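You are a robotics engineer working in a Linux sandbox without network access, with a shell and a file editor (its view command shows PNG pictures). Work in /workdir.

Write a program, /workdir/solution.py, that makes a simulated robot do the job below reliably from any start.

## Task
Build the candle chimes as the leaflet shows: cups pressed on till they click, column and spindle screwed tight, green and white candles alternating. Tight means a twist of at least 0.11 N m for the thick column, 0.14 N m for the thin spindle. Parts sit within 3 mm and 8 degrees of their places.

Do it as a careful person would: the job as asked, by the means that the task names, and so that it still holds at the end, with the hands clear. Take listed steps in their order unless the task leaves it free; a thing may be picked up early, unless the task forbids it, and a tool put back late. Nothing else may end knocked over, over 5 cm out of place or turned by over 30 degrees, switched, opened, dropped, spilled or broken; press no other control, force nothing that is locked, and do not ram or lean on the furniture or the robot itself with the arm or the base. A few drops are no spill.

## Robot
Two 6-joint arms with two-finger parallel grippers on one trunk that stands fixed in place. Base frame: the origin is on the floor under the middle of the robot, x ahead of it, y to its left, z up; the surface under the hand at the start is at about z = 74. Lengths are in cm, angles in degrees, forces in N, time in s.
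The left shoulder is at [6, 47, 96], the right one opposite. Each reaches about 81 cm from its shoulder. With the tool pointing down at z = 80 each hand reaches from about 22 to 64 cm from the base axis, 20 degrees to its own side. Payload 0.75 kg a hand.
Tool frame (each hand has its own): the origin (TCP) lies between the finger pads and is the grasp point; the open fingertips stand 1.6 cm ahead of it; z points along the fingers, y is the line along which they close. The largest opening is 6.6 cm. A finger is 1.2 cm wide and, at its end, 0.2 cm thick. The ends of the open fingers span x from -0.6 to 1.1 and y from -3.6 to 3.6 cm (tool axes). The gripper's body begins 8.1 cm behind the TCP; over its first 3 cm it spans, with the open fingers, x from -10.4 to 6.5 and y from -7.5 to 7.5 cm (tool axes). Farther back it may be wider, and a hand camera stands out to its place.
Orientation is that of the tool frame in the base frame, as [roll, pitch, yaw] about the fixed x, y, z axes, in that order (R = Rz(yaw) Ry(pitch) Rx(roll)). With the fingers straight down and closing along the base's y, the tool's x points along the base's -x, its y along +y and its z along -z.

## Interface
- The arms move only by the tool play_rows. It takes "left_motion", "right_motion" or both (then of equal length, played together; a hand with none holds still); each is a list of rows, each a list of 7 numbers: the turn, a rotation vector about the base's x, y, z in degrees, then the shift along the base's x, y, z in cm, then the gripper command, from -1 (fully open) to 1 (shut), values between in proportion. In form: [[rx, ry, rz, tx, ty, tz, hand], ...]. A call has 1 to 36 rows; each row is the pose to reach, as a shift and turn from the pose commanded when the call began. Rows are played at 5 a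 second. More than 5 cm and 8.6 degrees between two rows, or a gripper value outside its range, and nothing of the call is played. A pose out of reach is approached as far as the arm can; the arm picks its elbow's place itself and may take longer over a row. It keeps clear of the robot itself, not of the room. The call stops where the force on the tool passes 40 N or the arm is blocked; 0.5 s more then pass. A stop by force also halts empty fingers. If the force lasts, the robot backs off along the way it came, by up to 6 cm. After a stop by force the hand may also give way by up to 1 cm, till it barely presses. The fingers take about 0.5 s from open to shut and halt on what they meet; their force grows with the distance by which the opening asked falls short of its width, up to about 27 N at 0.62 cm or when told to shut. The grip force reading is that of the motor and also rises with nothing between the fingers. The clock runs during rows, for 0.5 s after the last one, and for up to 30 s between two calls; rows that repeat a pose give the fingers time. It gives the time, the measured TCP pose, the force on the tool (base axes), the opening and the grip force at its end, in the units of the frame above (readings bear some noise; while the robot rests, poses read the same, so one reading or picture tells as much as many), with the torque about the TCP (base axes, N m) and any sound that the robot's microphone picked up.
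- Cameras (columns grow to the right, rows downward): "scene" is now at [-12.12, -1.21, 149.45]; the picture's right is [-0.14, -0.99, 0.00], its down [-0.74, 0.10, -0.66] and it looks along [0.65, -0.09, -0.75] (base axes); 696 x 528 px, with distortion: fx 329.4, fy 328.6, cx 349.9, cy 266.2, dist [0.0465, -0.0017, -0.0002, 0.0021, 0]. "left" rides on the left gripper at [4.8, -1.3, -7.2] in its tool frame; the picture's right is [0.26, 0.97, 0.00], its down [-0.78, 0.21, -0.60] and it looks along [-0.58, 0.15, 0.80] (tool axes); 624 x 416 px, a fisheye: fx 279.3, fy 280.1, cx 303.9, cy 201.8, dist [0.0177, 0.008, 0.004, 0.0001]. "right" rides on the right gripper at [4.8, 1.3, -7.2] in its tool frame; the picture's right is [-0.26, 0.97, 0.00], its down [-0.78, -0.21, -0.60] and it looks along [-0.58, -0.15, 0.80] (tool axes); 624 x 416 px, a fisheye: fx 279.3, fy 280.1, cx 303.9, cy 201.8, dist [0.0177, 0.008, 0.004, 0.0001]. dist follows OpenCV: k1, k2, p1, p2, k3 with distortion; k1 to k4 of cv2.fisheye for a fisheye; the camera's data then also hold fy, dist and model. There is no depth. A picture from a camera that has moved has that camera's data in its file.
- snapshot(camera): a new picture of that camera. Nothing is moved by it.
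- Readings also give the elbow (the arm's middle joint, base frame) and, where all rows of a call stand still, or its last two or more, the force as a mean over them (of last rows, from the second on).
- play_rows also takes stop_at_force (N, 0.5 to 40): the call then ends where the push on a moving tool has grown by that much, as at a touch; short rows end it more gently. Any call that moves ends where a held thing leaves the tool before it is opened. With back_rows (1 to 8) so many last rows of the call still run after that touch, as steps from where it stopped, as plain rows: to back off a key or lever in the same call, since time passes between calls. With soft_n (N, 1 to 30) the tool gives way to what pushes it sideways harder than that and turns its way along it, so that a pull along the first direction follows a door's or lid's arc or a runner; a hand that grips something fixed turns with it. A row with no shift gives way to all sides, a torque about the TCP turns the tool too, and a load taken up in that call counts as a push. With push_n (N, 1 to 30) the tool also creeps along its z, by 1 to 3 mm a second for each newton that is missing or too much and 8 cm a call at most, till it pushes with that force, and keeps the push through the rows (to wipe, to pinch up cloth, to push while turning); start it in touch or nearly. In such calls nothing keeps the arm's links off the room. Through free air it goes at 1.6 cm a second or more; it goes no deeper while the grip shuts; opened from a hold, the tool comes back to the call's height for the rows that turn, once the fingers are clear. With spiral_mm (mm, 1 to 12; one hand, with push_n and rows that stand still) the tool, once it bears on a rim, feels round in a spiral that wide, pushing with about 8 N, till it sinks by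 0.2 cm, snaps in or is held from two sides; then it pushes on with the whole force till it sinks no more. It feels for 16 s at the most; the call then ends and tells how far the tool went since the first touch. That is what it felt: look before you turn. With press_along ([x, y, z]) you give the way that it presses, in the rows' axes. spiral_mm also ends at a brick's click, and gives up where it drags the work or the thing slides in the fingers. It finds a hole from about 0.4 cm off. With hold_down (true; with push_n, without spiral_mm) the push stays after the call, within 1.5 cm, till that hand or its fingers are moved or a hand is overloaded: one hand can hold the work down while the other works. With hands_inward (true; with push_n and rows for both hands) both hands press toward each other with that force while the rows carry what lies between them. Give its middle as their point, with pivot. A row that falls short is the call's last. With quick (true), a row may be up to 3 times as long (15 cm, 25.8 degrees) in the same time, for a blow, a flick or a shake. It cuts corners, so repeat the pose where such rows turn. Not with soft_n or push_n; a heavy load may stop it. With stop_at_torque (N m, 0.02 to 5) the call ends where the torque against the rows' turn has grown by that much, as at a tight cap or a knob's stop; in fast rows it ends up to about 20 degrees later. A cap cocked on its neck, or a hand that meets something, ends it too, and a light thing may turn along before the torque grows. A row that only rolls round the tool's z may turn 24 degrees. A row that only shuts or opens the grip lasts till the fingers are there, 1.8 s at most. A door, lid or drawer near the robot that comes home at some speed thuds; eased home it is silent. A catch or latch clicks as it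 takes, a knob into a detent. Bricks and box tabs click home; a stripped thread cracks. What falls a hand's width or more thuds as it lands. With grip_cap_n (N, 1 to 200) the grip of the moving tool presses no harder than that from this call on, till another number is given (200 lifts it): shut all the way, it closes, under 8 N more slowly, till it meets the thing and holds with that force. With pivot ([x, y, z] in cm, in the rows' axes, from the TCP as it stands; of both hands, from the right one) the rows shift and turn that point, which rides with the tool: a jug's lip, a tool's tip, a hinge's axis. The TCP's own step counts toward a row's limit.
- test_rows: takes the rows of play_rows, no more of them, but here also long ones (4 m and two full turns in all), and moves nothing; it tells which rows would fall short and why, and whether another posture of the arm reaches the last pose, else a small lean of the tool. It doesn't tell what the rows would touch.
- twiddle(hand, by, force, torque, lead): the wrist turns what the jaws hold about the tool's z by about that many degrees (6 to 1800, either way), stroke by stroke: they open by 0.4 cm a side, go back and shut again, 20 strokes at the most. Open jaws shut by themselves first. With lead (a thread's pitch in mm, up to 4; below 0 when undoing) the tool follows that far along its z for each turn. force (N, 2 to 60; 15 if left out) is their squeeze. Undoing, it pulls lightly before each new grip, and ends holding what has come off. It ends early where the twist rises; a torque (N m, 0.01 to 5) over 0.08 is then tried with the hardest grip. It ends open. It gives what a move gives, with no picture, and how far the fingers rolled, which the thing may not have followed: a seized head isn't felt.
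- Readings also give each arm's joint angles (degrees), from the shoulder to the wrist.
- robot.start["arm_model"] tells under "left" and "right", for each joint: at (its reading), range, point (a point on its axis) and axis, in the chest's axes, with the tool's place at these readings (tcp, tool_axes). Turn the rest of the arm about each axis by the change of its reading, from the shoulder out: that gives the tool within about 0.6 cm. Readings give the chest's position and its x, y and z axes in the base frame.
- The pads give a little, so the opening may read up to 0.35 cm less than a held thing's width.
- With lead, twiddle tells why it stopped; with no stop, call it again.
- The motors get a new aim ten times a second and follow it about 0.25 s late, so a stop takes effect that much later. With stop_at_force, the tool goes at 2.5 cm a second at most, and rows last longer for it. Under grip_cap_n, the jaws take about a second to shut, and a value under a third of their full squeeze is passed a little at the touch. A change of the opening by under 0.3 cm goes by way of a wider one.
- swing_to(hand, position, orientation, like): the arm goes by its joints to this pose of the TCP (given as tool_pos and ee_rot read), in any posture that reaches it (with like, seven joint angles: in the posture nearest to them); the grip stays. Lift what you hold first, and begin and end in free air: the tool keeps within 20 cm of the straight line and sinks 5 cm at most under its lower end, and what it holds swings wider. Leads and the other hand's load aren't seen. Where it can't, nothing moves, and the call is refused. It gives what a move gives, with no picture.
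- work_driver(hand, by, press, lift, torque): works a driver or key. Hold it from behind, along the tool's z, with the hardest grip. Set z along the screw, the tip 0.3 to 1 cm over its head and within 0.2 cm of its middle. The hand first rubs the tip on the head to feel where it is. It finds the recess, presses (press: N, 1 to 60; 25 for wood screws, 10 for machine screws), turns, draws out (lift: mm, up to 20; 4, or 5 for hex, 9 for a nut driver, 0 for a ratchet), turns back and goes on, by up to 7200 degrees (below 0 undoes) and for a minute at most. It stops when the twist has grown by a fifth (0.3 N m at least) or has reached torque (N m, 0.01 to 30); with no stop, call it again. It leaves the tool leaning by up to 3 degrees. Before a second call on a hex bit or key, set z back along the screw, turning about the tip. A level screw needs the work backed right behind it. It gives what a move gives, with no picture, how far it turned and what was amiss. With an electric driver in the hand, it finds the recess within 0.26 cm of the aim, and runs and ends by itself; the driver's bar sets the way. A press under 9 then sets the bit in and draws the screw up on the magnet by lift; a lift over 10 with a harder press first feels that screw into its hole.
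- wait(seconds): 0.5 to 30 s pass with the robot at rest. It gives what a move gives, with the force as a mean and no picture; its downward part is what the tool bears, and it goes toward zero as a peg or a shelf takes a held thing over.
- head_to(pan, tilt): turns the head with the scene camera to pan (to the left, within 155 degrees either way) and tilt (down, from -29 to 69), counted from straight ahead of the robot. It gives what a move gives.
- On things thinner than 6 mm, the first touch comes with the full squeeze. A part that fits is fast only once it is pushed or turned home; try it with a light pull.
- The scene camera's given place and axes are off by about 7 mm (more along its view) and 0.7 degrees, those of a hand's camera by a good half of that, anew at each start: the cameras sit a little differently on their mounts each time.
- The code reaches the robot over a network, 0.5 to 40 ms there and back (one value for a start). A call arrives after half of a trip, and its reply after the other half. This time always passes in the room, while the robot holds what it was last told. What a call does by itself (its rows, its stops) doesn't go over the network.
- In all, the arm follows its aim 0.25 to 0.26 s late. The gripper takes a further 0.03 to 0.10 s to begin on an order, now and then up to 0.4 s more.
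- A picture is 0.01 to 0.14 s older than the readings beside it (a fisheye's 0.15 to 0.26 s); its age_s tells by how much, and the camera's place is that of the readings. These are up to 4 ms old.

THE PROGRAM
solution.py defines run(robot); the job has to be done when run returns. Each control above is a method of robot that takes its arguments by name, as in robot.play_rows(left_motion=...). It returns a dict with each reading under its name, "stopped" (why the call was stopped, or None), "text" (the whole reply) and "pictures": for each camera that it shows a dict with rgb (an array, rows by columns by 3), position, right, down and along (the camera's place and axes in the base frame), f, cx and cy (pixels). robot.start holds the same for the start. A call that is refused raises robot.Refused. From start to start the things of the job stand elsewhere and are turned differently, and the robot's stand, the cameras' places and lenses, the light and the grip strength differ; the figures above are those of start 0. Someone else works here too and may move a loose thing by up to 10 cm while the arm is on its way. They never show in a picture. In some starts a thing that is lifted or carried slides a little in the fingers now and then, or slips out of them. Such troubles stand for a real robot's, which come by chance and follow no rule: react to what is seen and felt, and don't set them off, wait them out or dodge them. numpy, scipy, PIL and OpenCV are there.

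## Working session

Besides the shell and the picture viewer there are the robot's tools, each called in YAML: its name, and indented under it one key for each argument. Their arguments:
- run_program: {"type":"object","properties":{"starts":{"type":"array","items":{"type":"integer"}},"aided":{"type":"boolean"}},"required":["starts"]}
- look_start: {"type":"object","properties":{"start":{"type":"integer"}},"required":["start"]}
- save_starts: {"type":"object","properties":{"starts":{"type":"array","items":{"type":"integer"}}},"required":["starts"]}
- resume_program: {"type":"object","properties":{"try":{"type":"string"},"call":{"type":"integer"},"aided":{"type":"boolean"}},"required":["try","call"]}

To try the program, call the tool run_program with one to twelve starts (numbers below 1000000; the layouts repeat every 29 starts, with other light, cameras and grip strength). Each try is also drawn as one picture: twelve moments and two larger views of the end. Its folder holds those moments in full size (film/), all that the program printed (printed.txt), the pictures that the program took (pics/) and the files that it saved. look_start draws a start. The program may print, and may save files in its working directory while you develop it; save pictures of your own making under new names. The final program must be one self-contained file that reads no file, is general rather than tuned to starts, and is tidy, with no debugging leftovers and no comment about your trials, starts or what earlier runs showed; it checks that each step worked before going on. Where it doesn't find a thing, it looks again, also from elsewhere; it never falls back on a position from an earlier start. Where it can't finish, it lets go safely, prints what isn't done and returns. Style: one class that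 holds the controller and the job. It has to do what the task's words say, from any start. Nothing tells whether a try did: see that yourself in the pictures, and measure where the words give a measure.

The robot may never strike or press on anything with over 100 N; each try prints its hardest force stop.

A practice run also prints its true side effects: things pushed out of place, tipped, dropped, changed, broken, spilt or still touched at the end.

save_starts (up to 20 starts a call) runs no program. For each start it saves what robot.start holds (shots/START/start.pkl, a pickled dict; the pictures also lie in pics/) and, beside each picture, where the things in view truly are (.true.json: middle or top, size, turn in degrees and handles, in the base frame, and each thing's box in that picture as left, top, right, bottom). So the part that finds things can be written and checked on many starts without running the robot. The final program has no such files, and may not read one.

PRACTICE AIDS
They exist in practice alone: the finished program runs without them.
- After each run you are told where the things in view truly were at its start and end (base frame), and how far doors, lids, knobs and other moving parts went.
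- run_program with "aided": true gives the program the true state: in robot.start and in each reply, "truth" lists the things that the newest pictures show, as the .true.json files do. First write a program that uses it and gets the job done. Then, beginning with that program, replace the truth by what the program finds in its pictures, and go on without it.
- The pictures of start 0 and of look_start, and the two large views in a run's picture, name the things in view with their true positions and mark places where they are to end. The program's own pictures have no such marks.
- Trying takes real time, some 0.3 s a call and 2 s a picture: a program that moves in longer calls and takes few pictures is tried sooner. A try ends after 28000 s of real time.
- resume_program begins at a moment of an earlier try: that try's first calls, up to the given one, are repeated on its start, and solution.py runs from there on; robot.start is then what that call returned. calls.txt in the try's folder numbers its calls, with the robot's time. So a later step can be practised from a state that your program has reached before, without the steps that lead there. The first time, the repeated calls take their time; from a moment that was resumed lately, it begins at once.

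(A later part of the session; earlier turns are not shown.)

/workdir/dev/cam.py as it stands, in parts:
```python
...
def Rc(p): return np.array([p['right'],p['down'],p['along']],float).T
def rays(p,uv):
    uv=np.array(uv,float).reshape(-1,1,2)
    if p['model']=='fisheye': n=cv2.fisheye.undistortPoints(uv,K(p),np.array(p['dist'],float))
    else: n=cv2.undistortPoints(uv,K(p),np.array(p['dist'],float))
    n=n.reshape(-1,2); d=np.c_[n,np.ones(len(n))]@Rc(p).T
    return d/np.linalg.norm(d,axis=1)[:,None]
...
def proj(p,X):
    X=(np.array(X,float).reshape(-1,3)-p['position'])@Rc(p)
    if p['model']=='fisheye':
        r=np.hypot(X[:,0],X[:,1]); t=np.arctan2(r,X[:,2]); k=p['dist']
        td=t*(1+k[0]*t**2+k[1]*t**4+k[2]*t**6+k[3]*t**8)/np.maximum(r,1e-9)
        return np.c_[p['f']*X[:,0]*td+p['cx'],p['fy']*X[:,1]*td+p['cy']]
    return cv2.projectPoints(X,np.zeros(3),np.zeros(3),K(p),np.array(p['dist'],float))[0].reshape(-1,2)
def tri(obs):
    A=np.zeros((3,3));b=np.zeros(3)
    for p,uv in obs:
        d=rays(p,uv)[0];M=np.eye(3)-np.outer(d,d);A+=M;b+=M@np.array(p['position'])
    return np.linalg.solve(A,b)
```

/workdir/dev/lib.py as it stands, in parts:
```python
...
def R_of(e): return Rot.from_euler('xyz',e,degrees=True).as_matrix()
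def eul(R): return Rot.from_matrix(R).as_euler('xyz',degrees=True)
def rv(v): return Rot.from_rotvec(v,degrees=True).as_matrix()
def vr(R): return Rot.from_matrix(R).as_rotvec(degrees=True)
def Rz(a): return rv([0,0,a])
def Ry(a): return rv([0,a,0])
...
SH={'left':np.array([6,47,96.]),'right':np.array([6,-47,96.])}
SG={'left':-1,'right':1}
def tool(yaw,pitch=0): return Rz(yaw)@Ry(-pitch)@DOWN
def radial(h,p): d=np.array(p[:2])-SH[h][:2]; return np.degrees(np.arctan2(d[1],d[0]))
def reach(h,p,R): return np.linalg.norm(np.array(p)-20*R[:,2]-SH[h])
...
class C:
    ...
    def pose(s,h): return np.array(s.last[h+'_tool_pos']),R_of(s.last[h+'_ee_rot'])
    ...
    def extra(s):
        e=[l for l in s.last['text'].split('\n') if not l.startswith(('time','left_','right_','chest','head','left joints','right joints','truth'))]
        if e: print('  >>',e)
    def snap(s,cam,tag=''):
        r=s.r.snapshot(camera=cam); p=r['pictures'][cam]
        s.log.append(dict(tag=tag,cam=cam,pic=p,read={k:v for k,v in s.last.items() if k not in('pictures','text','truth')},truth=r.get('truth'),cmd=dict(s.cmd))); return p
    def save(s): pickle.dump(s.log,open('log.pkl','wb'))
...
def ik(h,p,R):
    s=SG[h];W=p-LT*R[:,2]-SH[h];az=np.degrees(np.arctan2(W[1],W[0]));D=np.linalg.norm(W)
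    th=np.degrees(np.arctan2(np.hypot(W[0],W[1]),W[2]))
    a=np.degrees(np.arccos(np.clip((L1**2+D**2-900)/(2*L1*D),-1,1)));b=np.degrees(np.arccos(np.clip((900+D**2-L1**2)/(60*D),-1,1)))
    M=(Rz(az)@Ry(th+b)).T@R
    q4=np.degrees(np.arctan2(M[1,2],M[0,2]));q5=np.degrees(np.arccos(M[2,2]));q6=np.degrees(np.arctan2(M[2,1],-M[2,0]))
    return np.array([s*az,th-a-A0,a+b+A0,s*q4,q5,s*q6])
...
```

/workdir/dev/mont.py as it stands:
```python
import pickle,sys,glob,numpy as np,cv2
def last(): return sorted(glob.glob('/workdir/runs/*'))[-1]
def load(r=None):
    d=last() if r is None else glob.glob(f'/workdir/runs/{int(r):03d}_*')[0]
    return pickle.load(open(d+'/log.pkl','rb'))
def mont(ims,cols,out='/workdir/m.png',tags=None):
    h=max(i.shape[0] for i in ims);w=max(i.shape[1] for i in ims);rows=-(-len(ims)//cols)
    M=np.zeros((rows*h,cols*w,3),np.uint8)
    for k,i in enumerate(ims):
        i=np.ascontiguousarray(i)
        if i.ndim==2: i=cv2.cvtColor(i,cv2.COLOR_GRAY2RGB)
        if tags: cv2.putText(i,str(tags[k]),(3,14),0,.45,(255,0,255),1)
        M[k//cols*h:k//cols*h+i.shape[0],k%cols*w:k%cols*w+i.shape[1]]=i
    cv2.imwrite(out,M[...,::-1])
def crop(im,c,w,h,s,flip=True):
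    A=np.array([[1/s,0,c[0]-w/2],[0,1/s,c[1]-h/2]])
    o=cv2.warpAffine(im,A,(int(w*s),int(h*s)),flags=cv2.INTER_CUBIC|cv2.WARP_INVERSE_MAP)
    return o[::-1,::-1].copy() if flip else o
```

View /workdir/m.png

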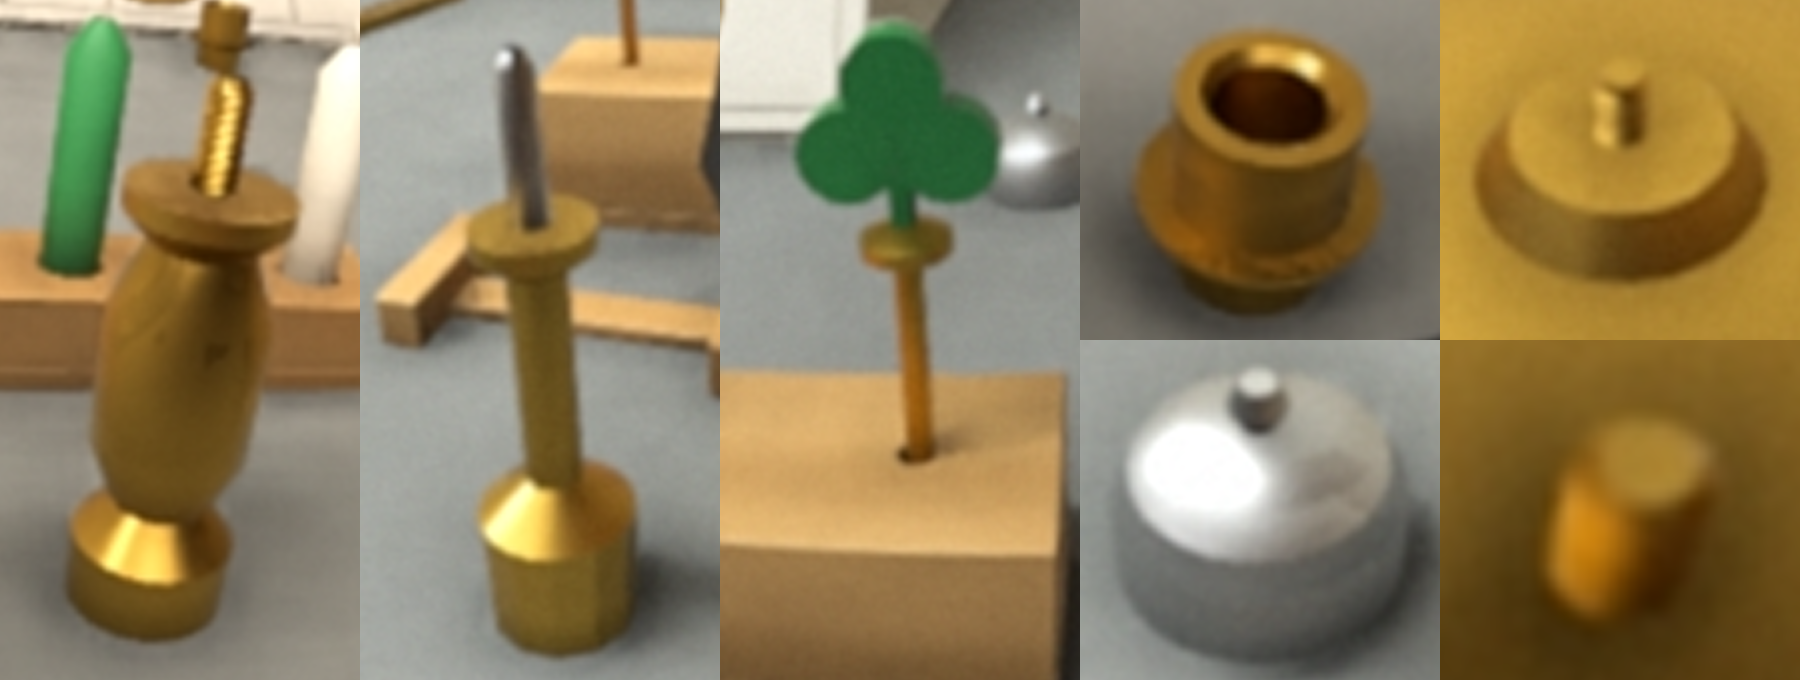

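```bash
cd /workdir; cat >> dev/lib.py <<'EOF'
QLO=np.array([-170,-100,6,-170,-100,-170.]);QHI=np.array([170,68,174,170,122,170.])
def feasible(h,p,R):
    if reach(h,p,R)>59.3: return False
    q=ik(h,p,R); return bool(np.all(q>QLO)&np.all(q<QHI)) and q[4]>12 and abs(q[3])<80
def jmove(c,h,p,R,g=None):
    p0,R0=c.cmd[h]; p=np.array(p,float)
    dq=ik(h,p,R)[5]-ik(h,p0,R0)[5]
    Rr=R@Rz(-SG[h]*dq); w=vr(Rr@R0.T)
    n=int(max(1,np.ceil(np.linalg.norm(p-p0)/4),np.ceil((np.linalg.norm(w)+abs(dq))/8.3)))
    poses=[(p0+(p-p0)*t,rv(w*t)@R0@Rz(SG[h]*dq*t)) for t in np.arange(1,n+1)/n]; poses.append(poses[-1])
    if g is not None: c.g[h]=g
    for k in range(0,len(poses),20):
        p0,R0=c.cmd[h]
        c.last=c.r.play_rows(**{h+'_motion':[list(vr(b@R0.T))+list(a-p0)+[c.g[h]] for a,b in poses[k:k+20]]}); c.cmd[h]=poses[k:k+20][-1]; c.extra()
        if 'out of reach' in c.last['text']:
            a,b=c.pose(h); a=a+[0,0,5]; c.last=c.r.swing_to(hand=h,position=list(a),orientation=list(eul(b))); c.cmd[h]=(a,b); return False
    return True
EOF
cat > solution.py <<'EOF'
import sys; sys.path.insert(0,'/workdir/dev')
from lib import *
def run(robot):
    c=C(robot); rng=np.random.default_rng(1)
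    park={'left':np.array([32,50,102.]),'right':np.array([25,-68,102.])}
    for h in park:
        R=tool(radial(h,park[h])); c.last=robot.swing_to(hand=h,position=list(park[h]),orientation=list(eul(R))); c.cmd[h]=(park[h],R)
    c.last=robot.head_to(pan=-5,tilt=52)
    c.snap('scene','scene'); truth=c.log[-1]['truth']
    for h in park:
        for g in (-1,-.5,0,.5,1,-1):
            jmove(c,h,*c.cmd[h],g=g); jmove(c,h,*c.cmd[h],g=g); c.snap(h,'finger')
        for t in sorted(truth,key=lambda t:SG[h]*t['centre'][1]):
            for k in range(6 if t['name']=='chimes foot' else 1 if 'chime candle' in t['name'] else 3):
                for tr in range(30):
                    yaw=radial(h,t['centre'])+rng.uniform(-90,90)
                    top=max(t['foot_top_z'][1]+3,85 if k else 83.5)
                    p=np.array([*t['centre'][:2],top])+Rz(yaw)@[rng.uniform(-5,0),rng.uniform(-1,1),rng.uniform(0,2)]
                    if 'striker' not in t['name'] and any(np.hypot(*(p[:2]-u['centre'][:2]))<8 and u['foot_top_z'][1]>p[2]-4.5 for u in truth): p[2]=88.5
                    p[2]+=1.5
                    a=radial(h,p); R=Rz(a)@Ry(-rng.uniform(-5,5+tr))@Rz(-a)@tool(yaw)
                    if feasible(h,p,R) and p[0]>22:
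                        p0,R0=c.cmd[h]
                        jmove(c,h,[p0[0],p0[1],max(92,p0[2])],R0)
                        if jmove(c,h,[p[0],p[1],92],R) and jmove(c,h,p,R): c.snap(h,t['name'])
                        break
        p0,R0=c.cmd[h]; jmove(c,h,[p0[0],p0[1],96],R0)
        jmove(c,h,park[h],tool(radial(h,park[h])))
    c.save()
EOF
python3 -c "
import sys; sys.path.insert(0,'dev')
from mont import *
mont([pickle.load(open(f'shots/{i}/start.pkl','rb'))['pictures']['scene']['rgb'][90:400,100:620] for i in (23,28,18,8,19,21)],3,tags=(23,28,18,8,19,21))
"
```

```text
(no output)
```

View /workdir/m.png

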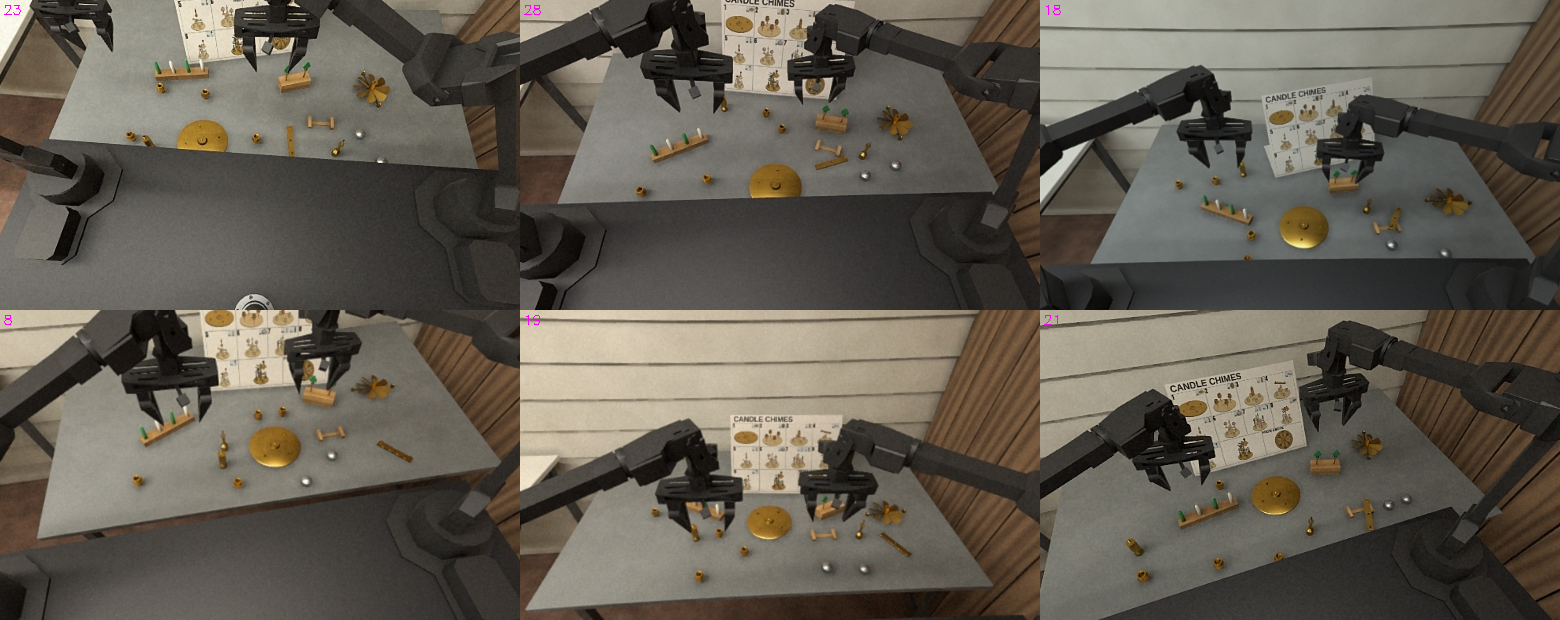

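run_program:
  starts: [1,6]
  aided: true

```text
start 1: the program crashed; ended at 125 s after 124 calls; force stops 0; side effects: none; picture: runs/006_start1/film.png
truly, at the start (base frame, cm): chimes foot middle [43.2, -11.2, 75.1], turned 100.0 degrees; green chime candle middle [47.7, 20.2, 77.6], turned -102.0 degrees; white chime candle middle [46.6, 15.3, 77.6], turned -102.0 degrees; green chime candle middle [45.6, 10.4, 77.6], turned -102.0 degrees; white chime candle middle [44.5, 5.6, 77.6], turned -102.0 degrees; bell bar middle [28.7, -39.9, 74.9], turned -122.0 degrees; bell middle [31.3, -28.2, 75.3], turned 40.0 degrees; bell middle [29.5, -11.3, 75.3], turned 131.0 degrees; fan wheel middle [54.0, -41.3, 75.7], turned -106.0 degrees; clover striker middle [59.4, -15.4, 79.0], turned -80.0 degrees; clover striker middle [60.3, -21.4, 79.0], turned -80.0 degrees; candle cup middle [49.3, 30.3, 75.4], turned -38.0 degrees; candle cup middle [38.4, 10.2, 75.4], turned -167.0 degrees; candle cup middle [59.0, 6.2, 75.4], turned 16.0 degrees; candle cup middle [64.5, -3.1, 75.4], turned 169.0 degrees; thick column middle [62.0, 28.1, 77.8], turned -10.0 degrees
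truly, at the end (base frame, cm): chimes foot middle [43.2, -11.2, 75.1], turned 100.0 degrees; white chime candle middle [46.6, 15.3, 77.6], turned -102.0 degrees; green chime candle middle [45.6, 10.4, 77.6], turned -102.0 degrees; white chime candle middle [44.5, 5.6, 77.6], turned -102.0 degrees; bell bar middle [28.7, -39.9, 74.9], turned -122.0 degrees; bell middle [31.3, -28.2, 75.3], turned 40.0 degrees; bell middle [29.5, -11.3, 75.3], turned 131.0 degrees; fan wheel middle [54.0, -41.3, 75.7], turned -106.0 degrees; clover striker middle [59.4, -15.4, 79.0], turned -80.0 degrees; clover striker middle [60.3, -21.4, 79.0], turned -80.0 degrees; candle cup middle [38.4, 10.2, 75.4], turned -167.0 degrees; candle cup middle [59.0, 6.2, 75.4], turned 16.0 degrees; candle cup middle [64.5, -3.1, 75.4], turned 169.0 degrees; thick column middle [62.0, 28.1, 77.8], turned -10.0 degrees; thin spindle middle [38.6, 15.3, 78.3], turned -130.0 degrees; bar rest middle [45.0, -27.0, 74.6], turned -90.0 degrees
  >> ['left hand out of reach, approached as far as the arm can: row 3 (row 3: the arm is stretched; short by 2.9 cm and 0.0 degrees)']
Traceback (most recent call last):
  File "solution.py", line 27, in run
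    p0,R0=c.cmd[h]; jmove(c,h,[p0[0],p0[1],96],R0)
                    ~~~~~^^^^^^^^^^^^^^^^^^^^^^^^^
  File "/workdir/dev/lib.py", line 74, in jmove
    a,b=c.pose(h); a=a+[0,0,5]; c.last=c.r.swing_to(hand=h,position=list(a),orientation=list(eul(b))); c.cmd[h]=(a,b); return False
                                       ~~~~~~~~~~~~^^^^^^^^^^^^^^^^^^^^^^^^^^^^^^^^^^^^^^^^^^^^^^^^^^
Refused: it found no way there; nothing moved

start 6: the program crashed; ended at 107 s after 104 calls; force stops 0; side effects: none; picture: runs/006_start6/film.png
truly, at the start (base frame, cm): chimes foot middle [41.1, -3.5, 75.1], turned -180.0 degrees; green chime candle middle [55.3, 25.2, 77.6], turned -88.0 degrees; white chime candle middle [55.4, 20.2, 77.6], turned -88.0 degrees; green chime candle middle [55.6, 15.2, 77.6], turned -88.0 degrees; white chime candle middle [55.7, 10.2, 77.6], turned -88.0 degrees; bell bar middle [41.6, -19.5, 76.1], turned 107.0 degrees; bell middle [60.1, -35.2, 75.3], turned 142.0 degrees; bell middle [34.5, -36.1, 75.3], turned -123.0 degrees; fan wheel middle [48.4, -54.1, 75.7], turned 22.0 degrees; clover striker middle [49.8, -26.2, 79.0], turned -73.0 degrees; clover striker middle [51.4, -32.0, 79.0], turned -73.0 degrees; candle cup middle [40.6, -31.0, 75.4], turned 169.0 degrees; candle cup middle [47.1, 15.8, 75.4], turned -36.0 degrees; candle cup middle [65.5, 9.4, 75.4], turned -61.0 degrees; candle cup middle [54.1, 0.6, 75.4], turned 71.0 degrees; thick column middle [37.5, 16.2, 77.8], turned 89.0 degrees
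truly, at the end (base frame, cm): chimes foot middle [41.1, -3.5, 75.1], turned -180.0 degrees; white chime candle middle [55.4, 20.2, 77.6], turned -88.0 degrees; green chime candle middle [55.6, 15.2, 77.6], turned -88.0 degrees; white chime candle middle [55.7, 10.2, 77.6], turned -88.0 degrees; bell bar middle [41.6, -19.5, 76.1], turned 107.0 degrees; bell middle [60.1, -35.2, 75.3], turned 142.0 degrees; bell middle [34.5, -36.1, 75.3], turned -123.0 degrees; fan wheel middle [48.4, -54.1, 75.7], turned 22.0 degrees; clover striker middle [49.8, -26.2, 79.0], turned -73.0 degrees; clover striker middle [51.4, -32.0, 79.0], turned -73.0 degrees; candle cup middle [40.6, -31.0, 75.4], turned 169.0 degrees; candle cup middle [47.1, 15.8, 75.4], turned -36.0 degrees; candle cup middle [65.5, 9.4, 75.4], turned -61.0 degrees; candle cup middle [54.1, 0.6, 75.4], turned 71.0 degrees; thick column middle [37.5, 16.2, 77.8], turned 89.0 degrees; thin spindle middle [63.5, -25.3, 78.3], turned -132.0 degrees
  >> ['left hand out of reach, approached as far as the arm can: row 2 (row 2: the arm is stretched; short by 2.0 cm and 0.0 degrees)']
Traceback (most recent call last):
  File "solution.py", line 27, in run
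    p0,R0=c.cmd[h]; jmove(c,h,[p0[0],p0[1],96],R0)
                    ~~~~~^^^^^^^^^^^^^^^^^^^^^^^^^
  File "/workdir/dev/lib.py", line 74, in jmove
    a,b=c.pose(h); a=a+[0,0,5]; c.last=c.r.swing_to(hand=h,position=list(a),orientation=list(eul(b))); c.cmd[h]=(a,b); return False
                                       ~~~~~~~~~~~~^^^^^^^^^^^^^^^^^^^^^^^^^^^^^^^^^^^^^^^^^^^^^^^^^^
Refused: it found no way there; nothing moved
```

```bash
cd /workdir; python3 - <<'EOF'
s=open('dev/lib.py').read()
s=s.replace("""    p0,R0=c.cmd[h]; p=np.array(p,float)
    dq=""","""    p0,R0=c.cmd[h]; p=np.array(p,float)
    W=p-LT*R[:,2]-SH[h]; p=p-W*max(0,1-59.3/np.linalg.norm(W))
    dq=""")
open('dev/lib.py','w').write(s)
s=open('solution.py').read()
s=s.replace("""def run(robot):
    c=C(robot); rng""","""def run(robot):
    c=C(robot)
    try: go(robot,c)
    finally: c.save()
def go(robot,c):
    rng""").replace("""    for h in park:
        for g""","""    if not any(t['name']=='thin spindle' for t in truth): truth.append(dict(name='thin spindle',centre=[63.5,-25.3,78.3] if abs(truth[0]['centre'][0]-41.1)<.5 else [38.6,15.3,78.3],foot_top_z=[74,82.6]))
    for h in ['right']:
        for g""")
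open('solution.py','w').write(s)
EOF
```

```text
(no output)
```

run_program:
  starts: [1,6]
  aided: true

```text
start 1: the program ran to its end; ended at 145 s after 136 calls; force stops 0; side effects: none; picture: runs/007_start1/film.png
truly, at the start (base frame, cm): chimes foot middle [43.2, -11.2, 75.1], turned 100.0 degrees; green chime candle middle [47.7, 20.2, 77.6], turned -102.0 degrees; white chime candle middle [46.6, 15.3, 77.6], turned -102.0 degrees; green chime candle middle [45.6, 10.4, 77.6], turned -102.0 degrees; white chime candle middle [44.5, 5.6, 77.6], turned -102.0 degrees; bell bar middle [28.7, -39.9, 74.9], turned -122.0 degrees; bell middle [31.3, -28.2, 75.3], turned 40.0 degrees; bell middle [29.5, -11.3, 75.3], turned 131.0 degrees; fan wheel middle [54.0, -41.3, 75.7], turned -106.0 degrees; clover striker middle [59.4, -15.4, 79.0], turned -80.0 degrees; clover striker middle [60.3, -21.4, 79.0], turned -80.0 degrees; candle cup middle [49.3, 30.3, 75.4], turned -38.0 degrees; candle cup middle [38.4, 10.2, 75.4], turned -167.0 degrees; candle cup middle [59.0, 6.2, 75.4], turned 16.0 degrees; candle cup middle [64.5, -3.1, 75.4], turned 169.0 degrees; thick column middle [62.0, 28.1, 77.8], turned -10.0 degrees
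truly, at the end (base frame, cm): chimes foot middle [43.2, -11.2, 75.1], turned 100.0 degrees; green chime candle middle [47.7, 20.2, 77.6], turned -102.0 degrees; white chime candle middle [46.6, 15.3, 77.6], turned -102.0 degrees; green chime candle middle [45.6, 10.4, 77.6], turned -102.0 degrees; white chime candle middle [44.5, 5.6, 77.6], turned -102.0 degrees; bell bar middle [28.7, -39.9, 74.9], turned -122.0 degrees; bell middle [31.3, -28.2, 75.3], turned 40.0 degrees; bell middle [29.5, -11.3, 75.3], turned 131.0 degrees; fan wheel middle [54.0, -41.3, 75.7], turned -106.0 degrees; clover striker middle [59.4, -15.4, 79.0], turned -80.0 degrees; clover striker middle [60.3, -21.4, 79.0], turned -80.0 degrees; candle cup middle [49.3, 30.3, 75.4], turned -38.0 degrees; candle cup middle [38.4, 10.2, 75.4], turned -167.0 degrees; candle cup middle [59.0, 6.2, 75.4], turned 16.0 degrees; candle cup middle [64.5, -3.1, 75.4], turned 169.0 degrees; thick column middle [62.0, 28.1, 77.8], turned -10.0 degrees

start 6: the program ran to its end; ended at 170 s after 156 calls; force stops 0; side effects: none; picture: runs/007_start6/film.png
truly, at the start (base frame, cm): chimes foot middle [41.1, -3.5, 75.1], turned -180.0 degrees; green chime candle middle [55.3, 25.2, 77.6], turned -88.0 degrees; white chime candle middle [55.4, 20.2, 77.6], turned -88.0 degrees; green chime candle middle [55.6, 15.2, 77.6], turned -88.0 degrees; white chime candle middle [55.7, 10.2, 77.6], turned -88.0 degrees; bell bar middle [41.6, -19.5, 76.1], turned 107.0 degrees; bell middle [60.1, -35.2, 75.3], turned 142.0 degrees; bell middle [34.5, -36.1, 75.3], turned -123.0 degrees; fan wheel middle [48.4, -54.1, 75.7], turned 22.0 degrees; clover striker middle [49.8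, -26.2, 79.0], turned -73.0 degrees; clover striker middle [51.4, -32.0, 79.0], turned -73.0 degrees; candle cup middle [40.6, -31.0, 75.4], turned 169.0 degrees; candle cup middle [47.1, 15.8, 75.4], turned -36.0 degrees; candle cup middle [65.5, 9.4, 75.4], turned -61.0 degrees; candle cup middle [54.1, 0.6, 75.4], turned 71.0 degrees; thick column middle [37.5, 16.2, 77.8], turned 89.0 degrees
truly, at the end (base frame, cm): chimes foot middle [41.1, -3.5, 75.1], turned -180.0 degrees; green chime candle middle [55.3, 25.2, 77.6], turned -88.0 degrees; white chime candle middle [55.4, 20.2, 77.6], turned -88.0 degrees; green chime candle middle [55.6, 15.2, 77.6], turned -88.0 degrees; white chime candle middle [55.7, 10.2, 77.6], turned -88.0 degrees; bell bar middle [41.6, -19.5, 76.1], turned 107.0 degrees; bell middle [60.1, -35.2, 75.3], turned 142.0 degrees; bell middle [34.5, -36.1, 75.3], turned -123.0 degrees; fan wheel middle [48.4, -54.1, 75.7], turned 22.0 degrees; clover striker middle [49.8, -26.2, 79.0], turned -73.0 degrees; clover striker middle [51.4, -32.0, 79.0], turned -73.0 degrees; candle cup middle [40.6, -31.0, 75.4], turned 169.0 degrees; candle cup middle [47.1, 15.8, 75.4], turned -36.0 degrees; candle cup middle [65.5, 9.4, 75.4], turned -61.0 degrees; candle cup middle [54.1, 0.6, 75.4], turned 71.0 degrees; thick column middle [37.5, 16.2, 77.8], turned 89.0 degrees
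```

```bash
cd /workdir; python3 -c "
import sys; sys.path.insert(0,'dev')
from mont import *
L=pickle.load(open('runs/007_start1/log.pkl','rb')); print(len(L))
F=[l for l in L if l['tag']=='finger']
print([l['read']['right_opening'] for l in F])
mont([crop((255*(F[i]['pic']['rgb']/255.)**.6).astype(np.uint8),(312,208),624,416,1.5,False) for i in (0,2,3,4)],2)
"
```

```text
35
[6.59, 4.99, 3.3, 1.7, 0.0, 6.59]
```

View /workdir/m.png

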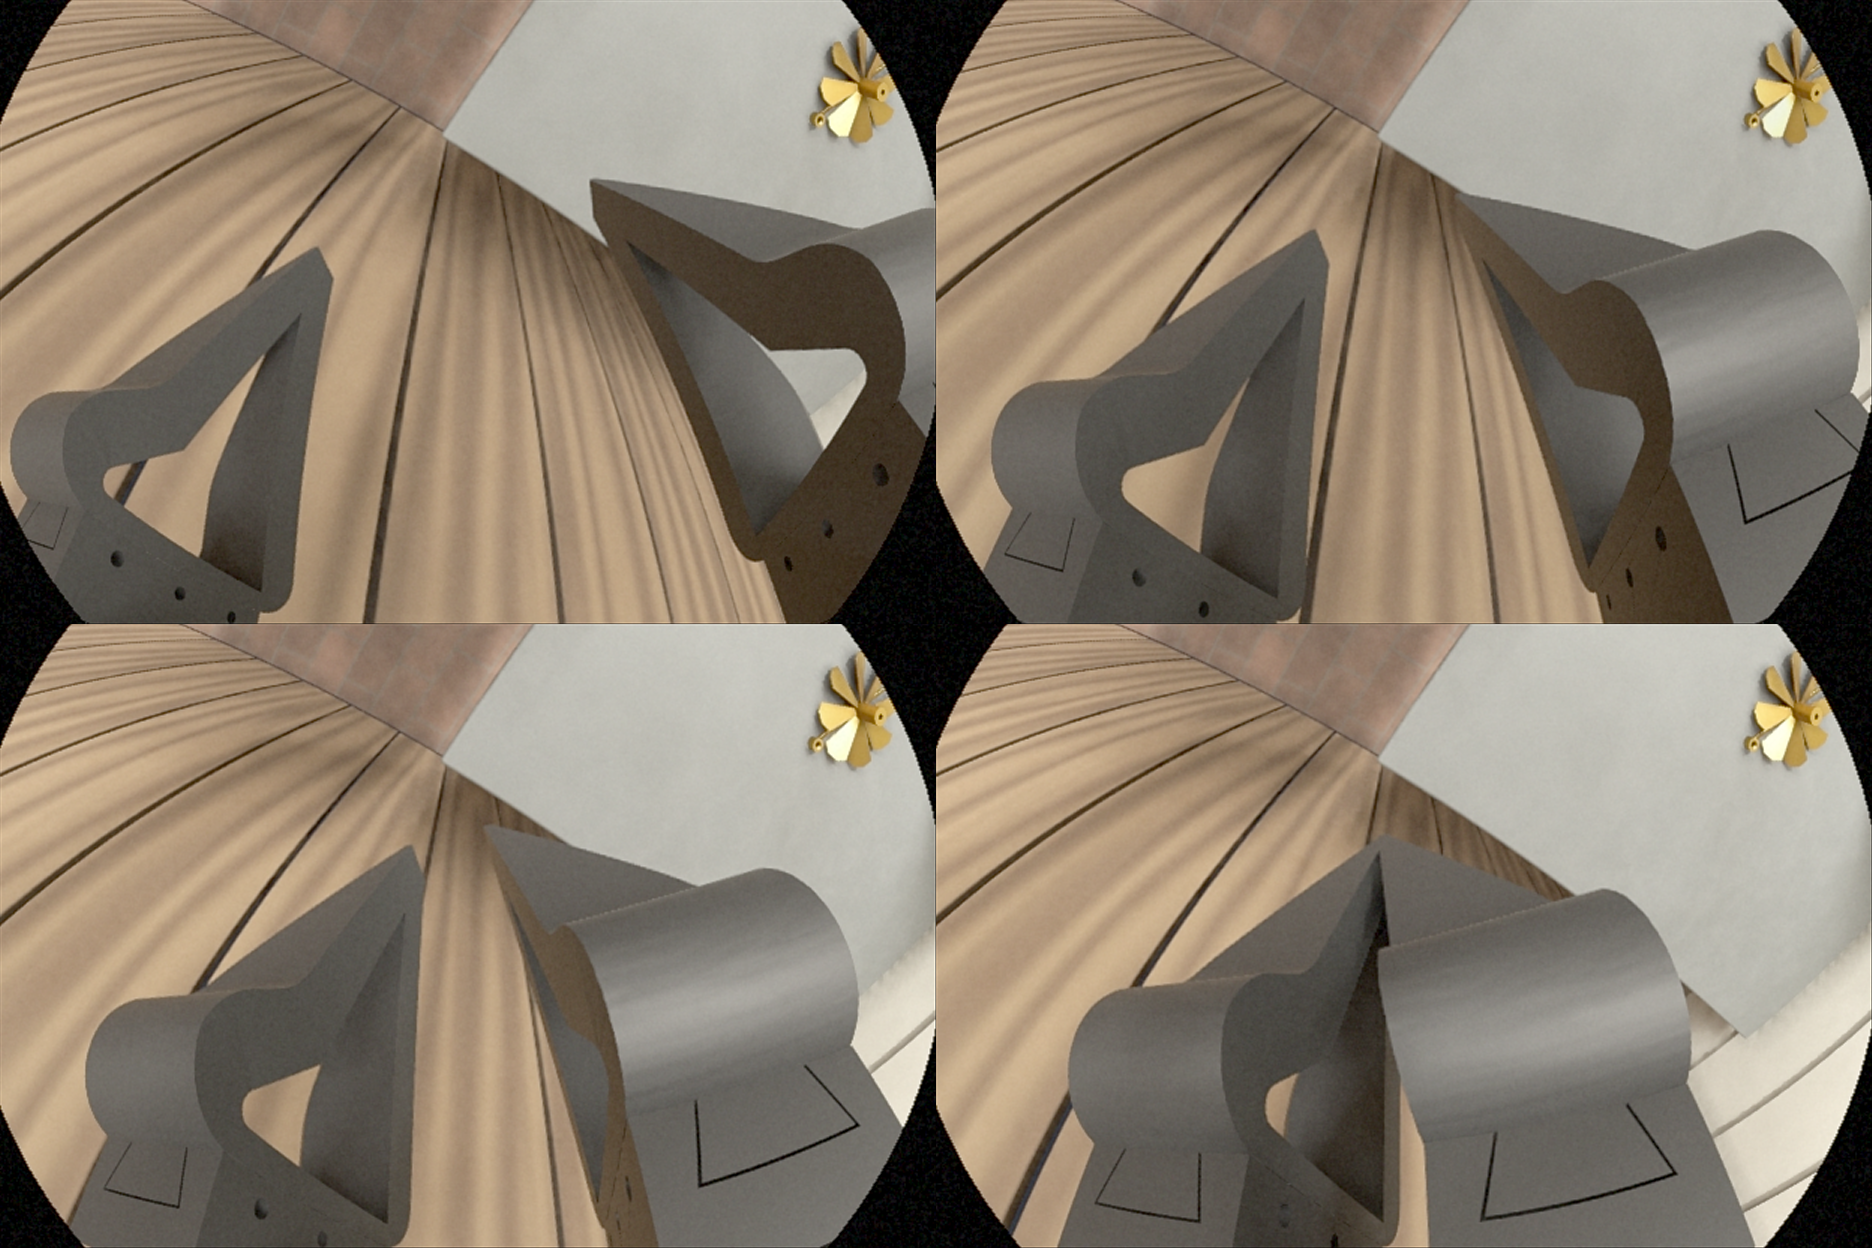

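```bash
cd /workdir; cat > dev/t1.py <<'EOF'
import sys; sys.path.insert(0,'dev')
from mont import *
from lib import *
from cam import *
L=pickle.load(open('runs/007_start1/log.pkl','rb'))
ms=[]
for l in L[1:]:
    p,R=np.array(l['read']['right_tool_pos']),R_of(l['read']['right_ee_rot'])
    ms.append(np.r_[R.T@(l['pic']['position']-p),(R.T@Rc(l['pic'])).T.ravel()])
ms=np.array(ms); np.set_printoptions(precision=4); print(ms.mean(0),ms.std(0)); m=ms.mean(0)
for h in ('left','right'):
  a=[]
  for i in range(29):
    s=pickle.load(open(f'shots/{i}/start.pkl','rb')); P=s['pictures'][h]; p,R=np.array(s[h+'_tool_pos']),R_of(s[h+'_ee_rot'])
    a.append(np.r_[R.T@(P['position']-p),(R.T@Rc(P)).T.ravel(),P['f'],P['cx'],P['cy'],P['dist'][0],p])
  print(np.mean(a,0),np.std(a,0))
np.set_printoptions(precision=2)
def cam(o,s): return dict(L[1]['pic'],position=m[:3]-[0,s*o/2,0],right=m[3:6],down=m[6:9],along=m[9:])
O=[6.59,3.3,1.7,0]
def T(n,s,*pts):
    obs=[(cam(O[k],s),((u[0]-936*(k%2))/1.5,(u[1]-624*(k//2))/1.5)) for k,u in enumerate(pts) if u]
    X=tri(obs); print(n,X,[np.linalg.norm(proj(c,X)[0]-u).round(1) for c,u in obs][-1])
T('A-',-1,(318,247),(1315,229),(411,845))
T('B-',-1,(333,279),(1329,262),(424,881))
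T('C-',-1,(302,313),(1304,297),(404,912),(1380,892))
T('E-',-1,(163,385),(1176,372),(290,987),(1277,975))
T('F-',-1,(186,449),(1204,444),(317,1066))
T('G-',-1,(261,590),(1278,597),(388,1222),(1384,1222))
T('hole',-1,(117,558),(1139,577),(261,1209),(1284,1215))
T('lobe outer',-1,(31,483),(1015,511),(135,1142),(1136,1150))
T('A+',1,(591,179),(1451,192),(485,825),(1383,836))
T('C+',1,(627,241),(1485,260),(509,897))
T('E+',1,(762,262),(1565,293),(549,933))
T('lobe in',1,(898,400),(1672,462),(626,1113),(1422,1140))
T('lobe out',1,None,(1852,392),(850,1046),(1688,1084))
T('E out',1,(858,228),(1695,250),(695,886),(1564,900))
T('sq',1,None,(1746,521),(701,1185),(1483,1219))
def onplane(s,k,pts):
    c=cam(O[k],s); d=rays(c,np.array(pts)/1.5); o=c['position']; print((o+d*(-o[1]/d[:,1])[:,None])[:,[0,2]].round(2).tolist())
onplane(-1,0,[(318,247),(333,279),(312,430),(293,590),(280,612),(163,385),(100,392),(66,430),(70,480),(82,505),(60,600)])
onplane(1,0,[(591,179),(594,215),(665,370),(738,548),(762,262),(830,244),(890,290),(905,350),(898,400)])
EOF
python3 dev/t1.py
```

```text
[ 4.7956  1.2164 -7.2577 -0.2576  0.9662 -0.0005 -0.7749 -0.2069 -0.5972 -0.5771 -0.1535  0.8021] [0.07   0.0542 0.015  0.0005 0.0001 0.0009 0.0004 0.0007 0.0006 0.0005 0.0008 0.0004]
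[  4.8159  -1.2819  -7.1984   0.2562   0.9666   0.0001  -0.7757   0.2057  -0.5967  -0.5768   0.1528   0.8025 279.3    303.9    201.8      0.0177  34.7414  16.2879 102.0321] [0.0649 0.0742 0.019  0.0009 0.0002 0.0007 0.0005 0.001  0.0007 0.0006 0.0007 0.0005 0.     0.     0.     0.     4.4315 9.0443 3.592 ]
[  4.8239   1.2615  -7.2495  -0.2558   0.9667   0.0001  -0.7758  -0.2052  -0.5967  -0.5768  -0.1527   0.8025 279.3    303.9    201.8      0.0177  34.011  -17.3752 102.6145] [ 0.08    0.0748  0.0177  0.0009  0.0002  0.001   0.0005  0.001   0.0006  0.0006  0.0008  0.0005  0.      0.      0.      0.      4.3241 11.0428  2.9606]
A- [ 1.02 -0.01  1.51] 0.1
B- [0.1  0.03 1.41] 0.7
C- [ 0.51 -0.14 -0.36] 5.6
E- [ 1.85 -0.96 -3.67] 2.2
F- [ 1.07 -0.73 -4.34] 1.2
G- [-1.32 -0.56 -5.71] 1.7
hole [ 1.52 -0.61 -6.37] 2.0
lobe outer [ 2.69 -1.23 -6.26] 4.7
A+ [1.12 0.02 1.37] 1.2
C+ [ 0.34  0.25 -0.34] 2.4
E+ [ 2.14  0.63 -4.01] 1.0
lobe in [ 2.2   0.77 -6.07] 4.1
lobe out [ 2.25  2.55 -6.12] 0.7
E out [ 2.17  2.34 -3.82] 2.0
sq [ 2.28  1.09 -6.67] 1.6
[[1.02, 1.5], [0.06, 1.46], [-0.95, -2.49], [-1.5, -5.6], [-1.26, -6.07], [2.38, -4.31], [3.04, -5.05], [3.12, -5.67], [2.8, -6.06], [2.55, -6.19], [2.33, -7.16]]
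[[1.18, 1.2], [0.24, 1.3], [-0.44, -2.98], [-0.49, -6.01], [2.75, -4.76], [3.33, -5.45], [3.37, -6.01], [3.15, -6.27], [2.86, -6.39]]
```

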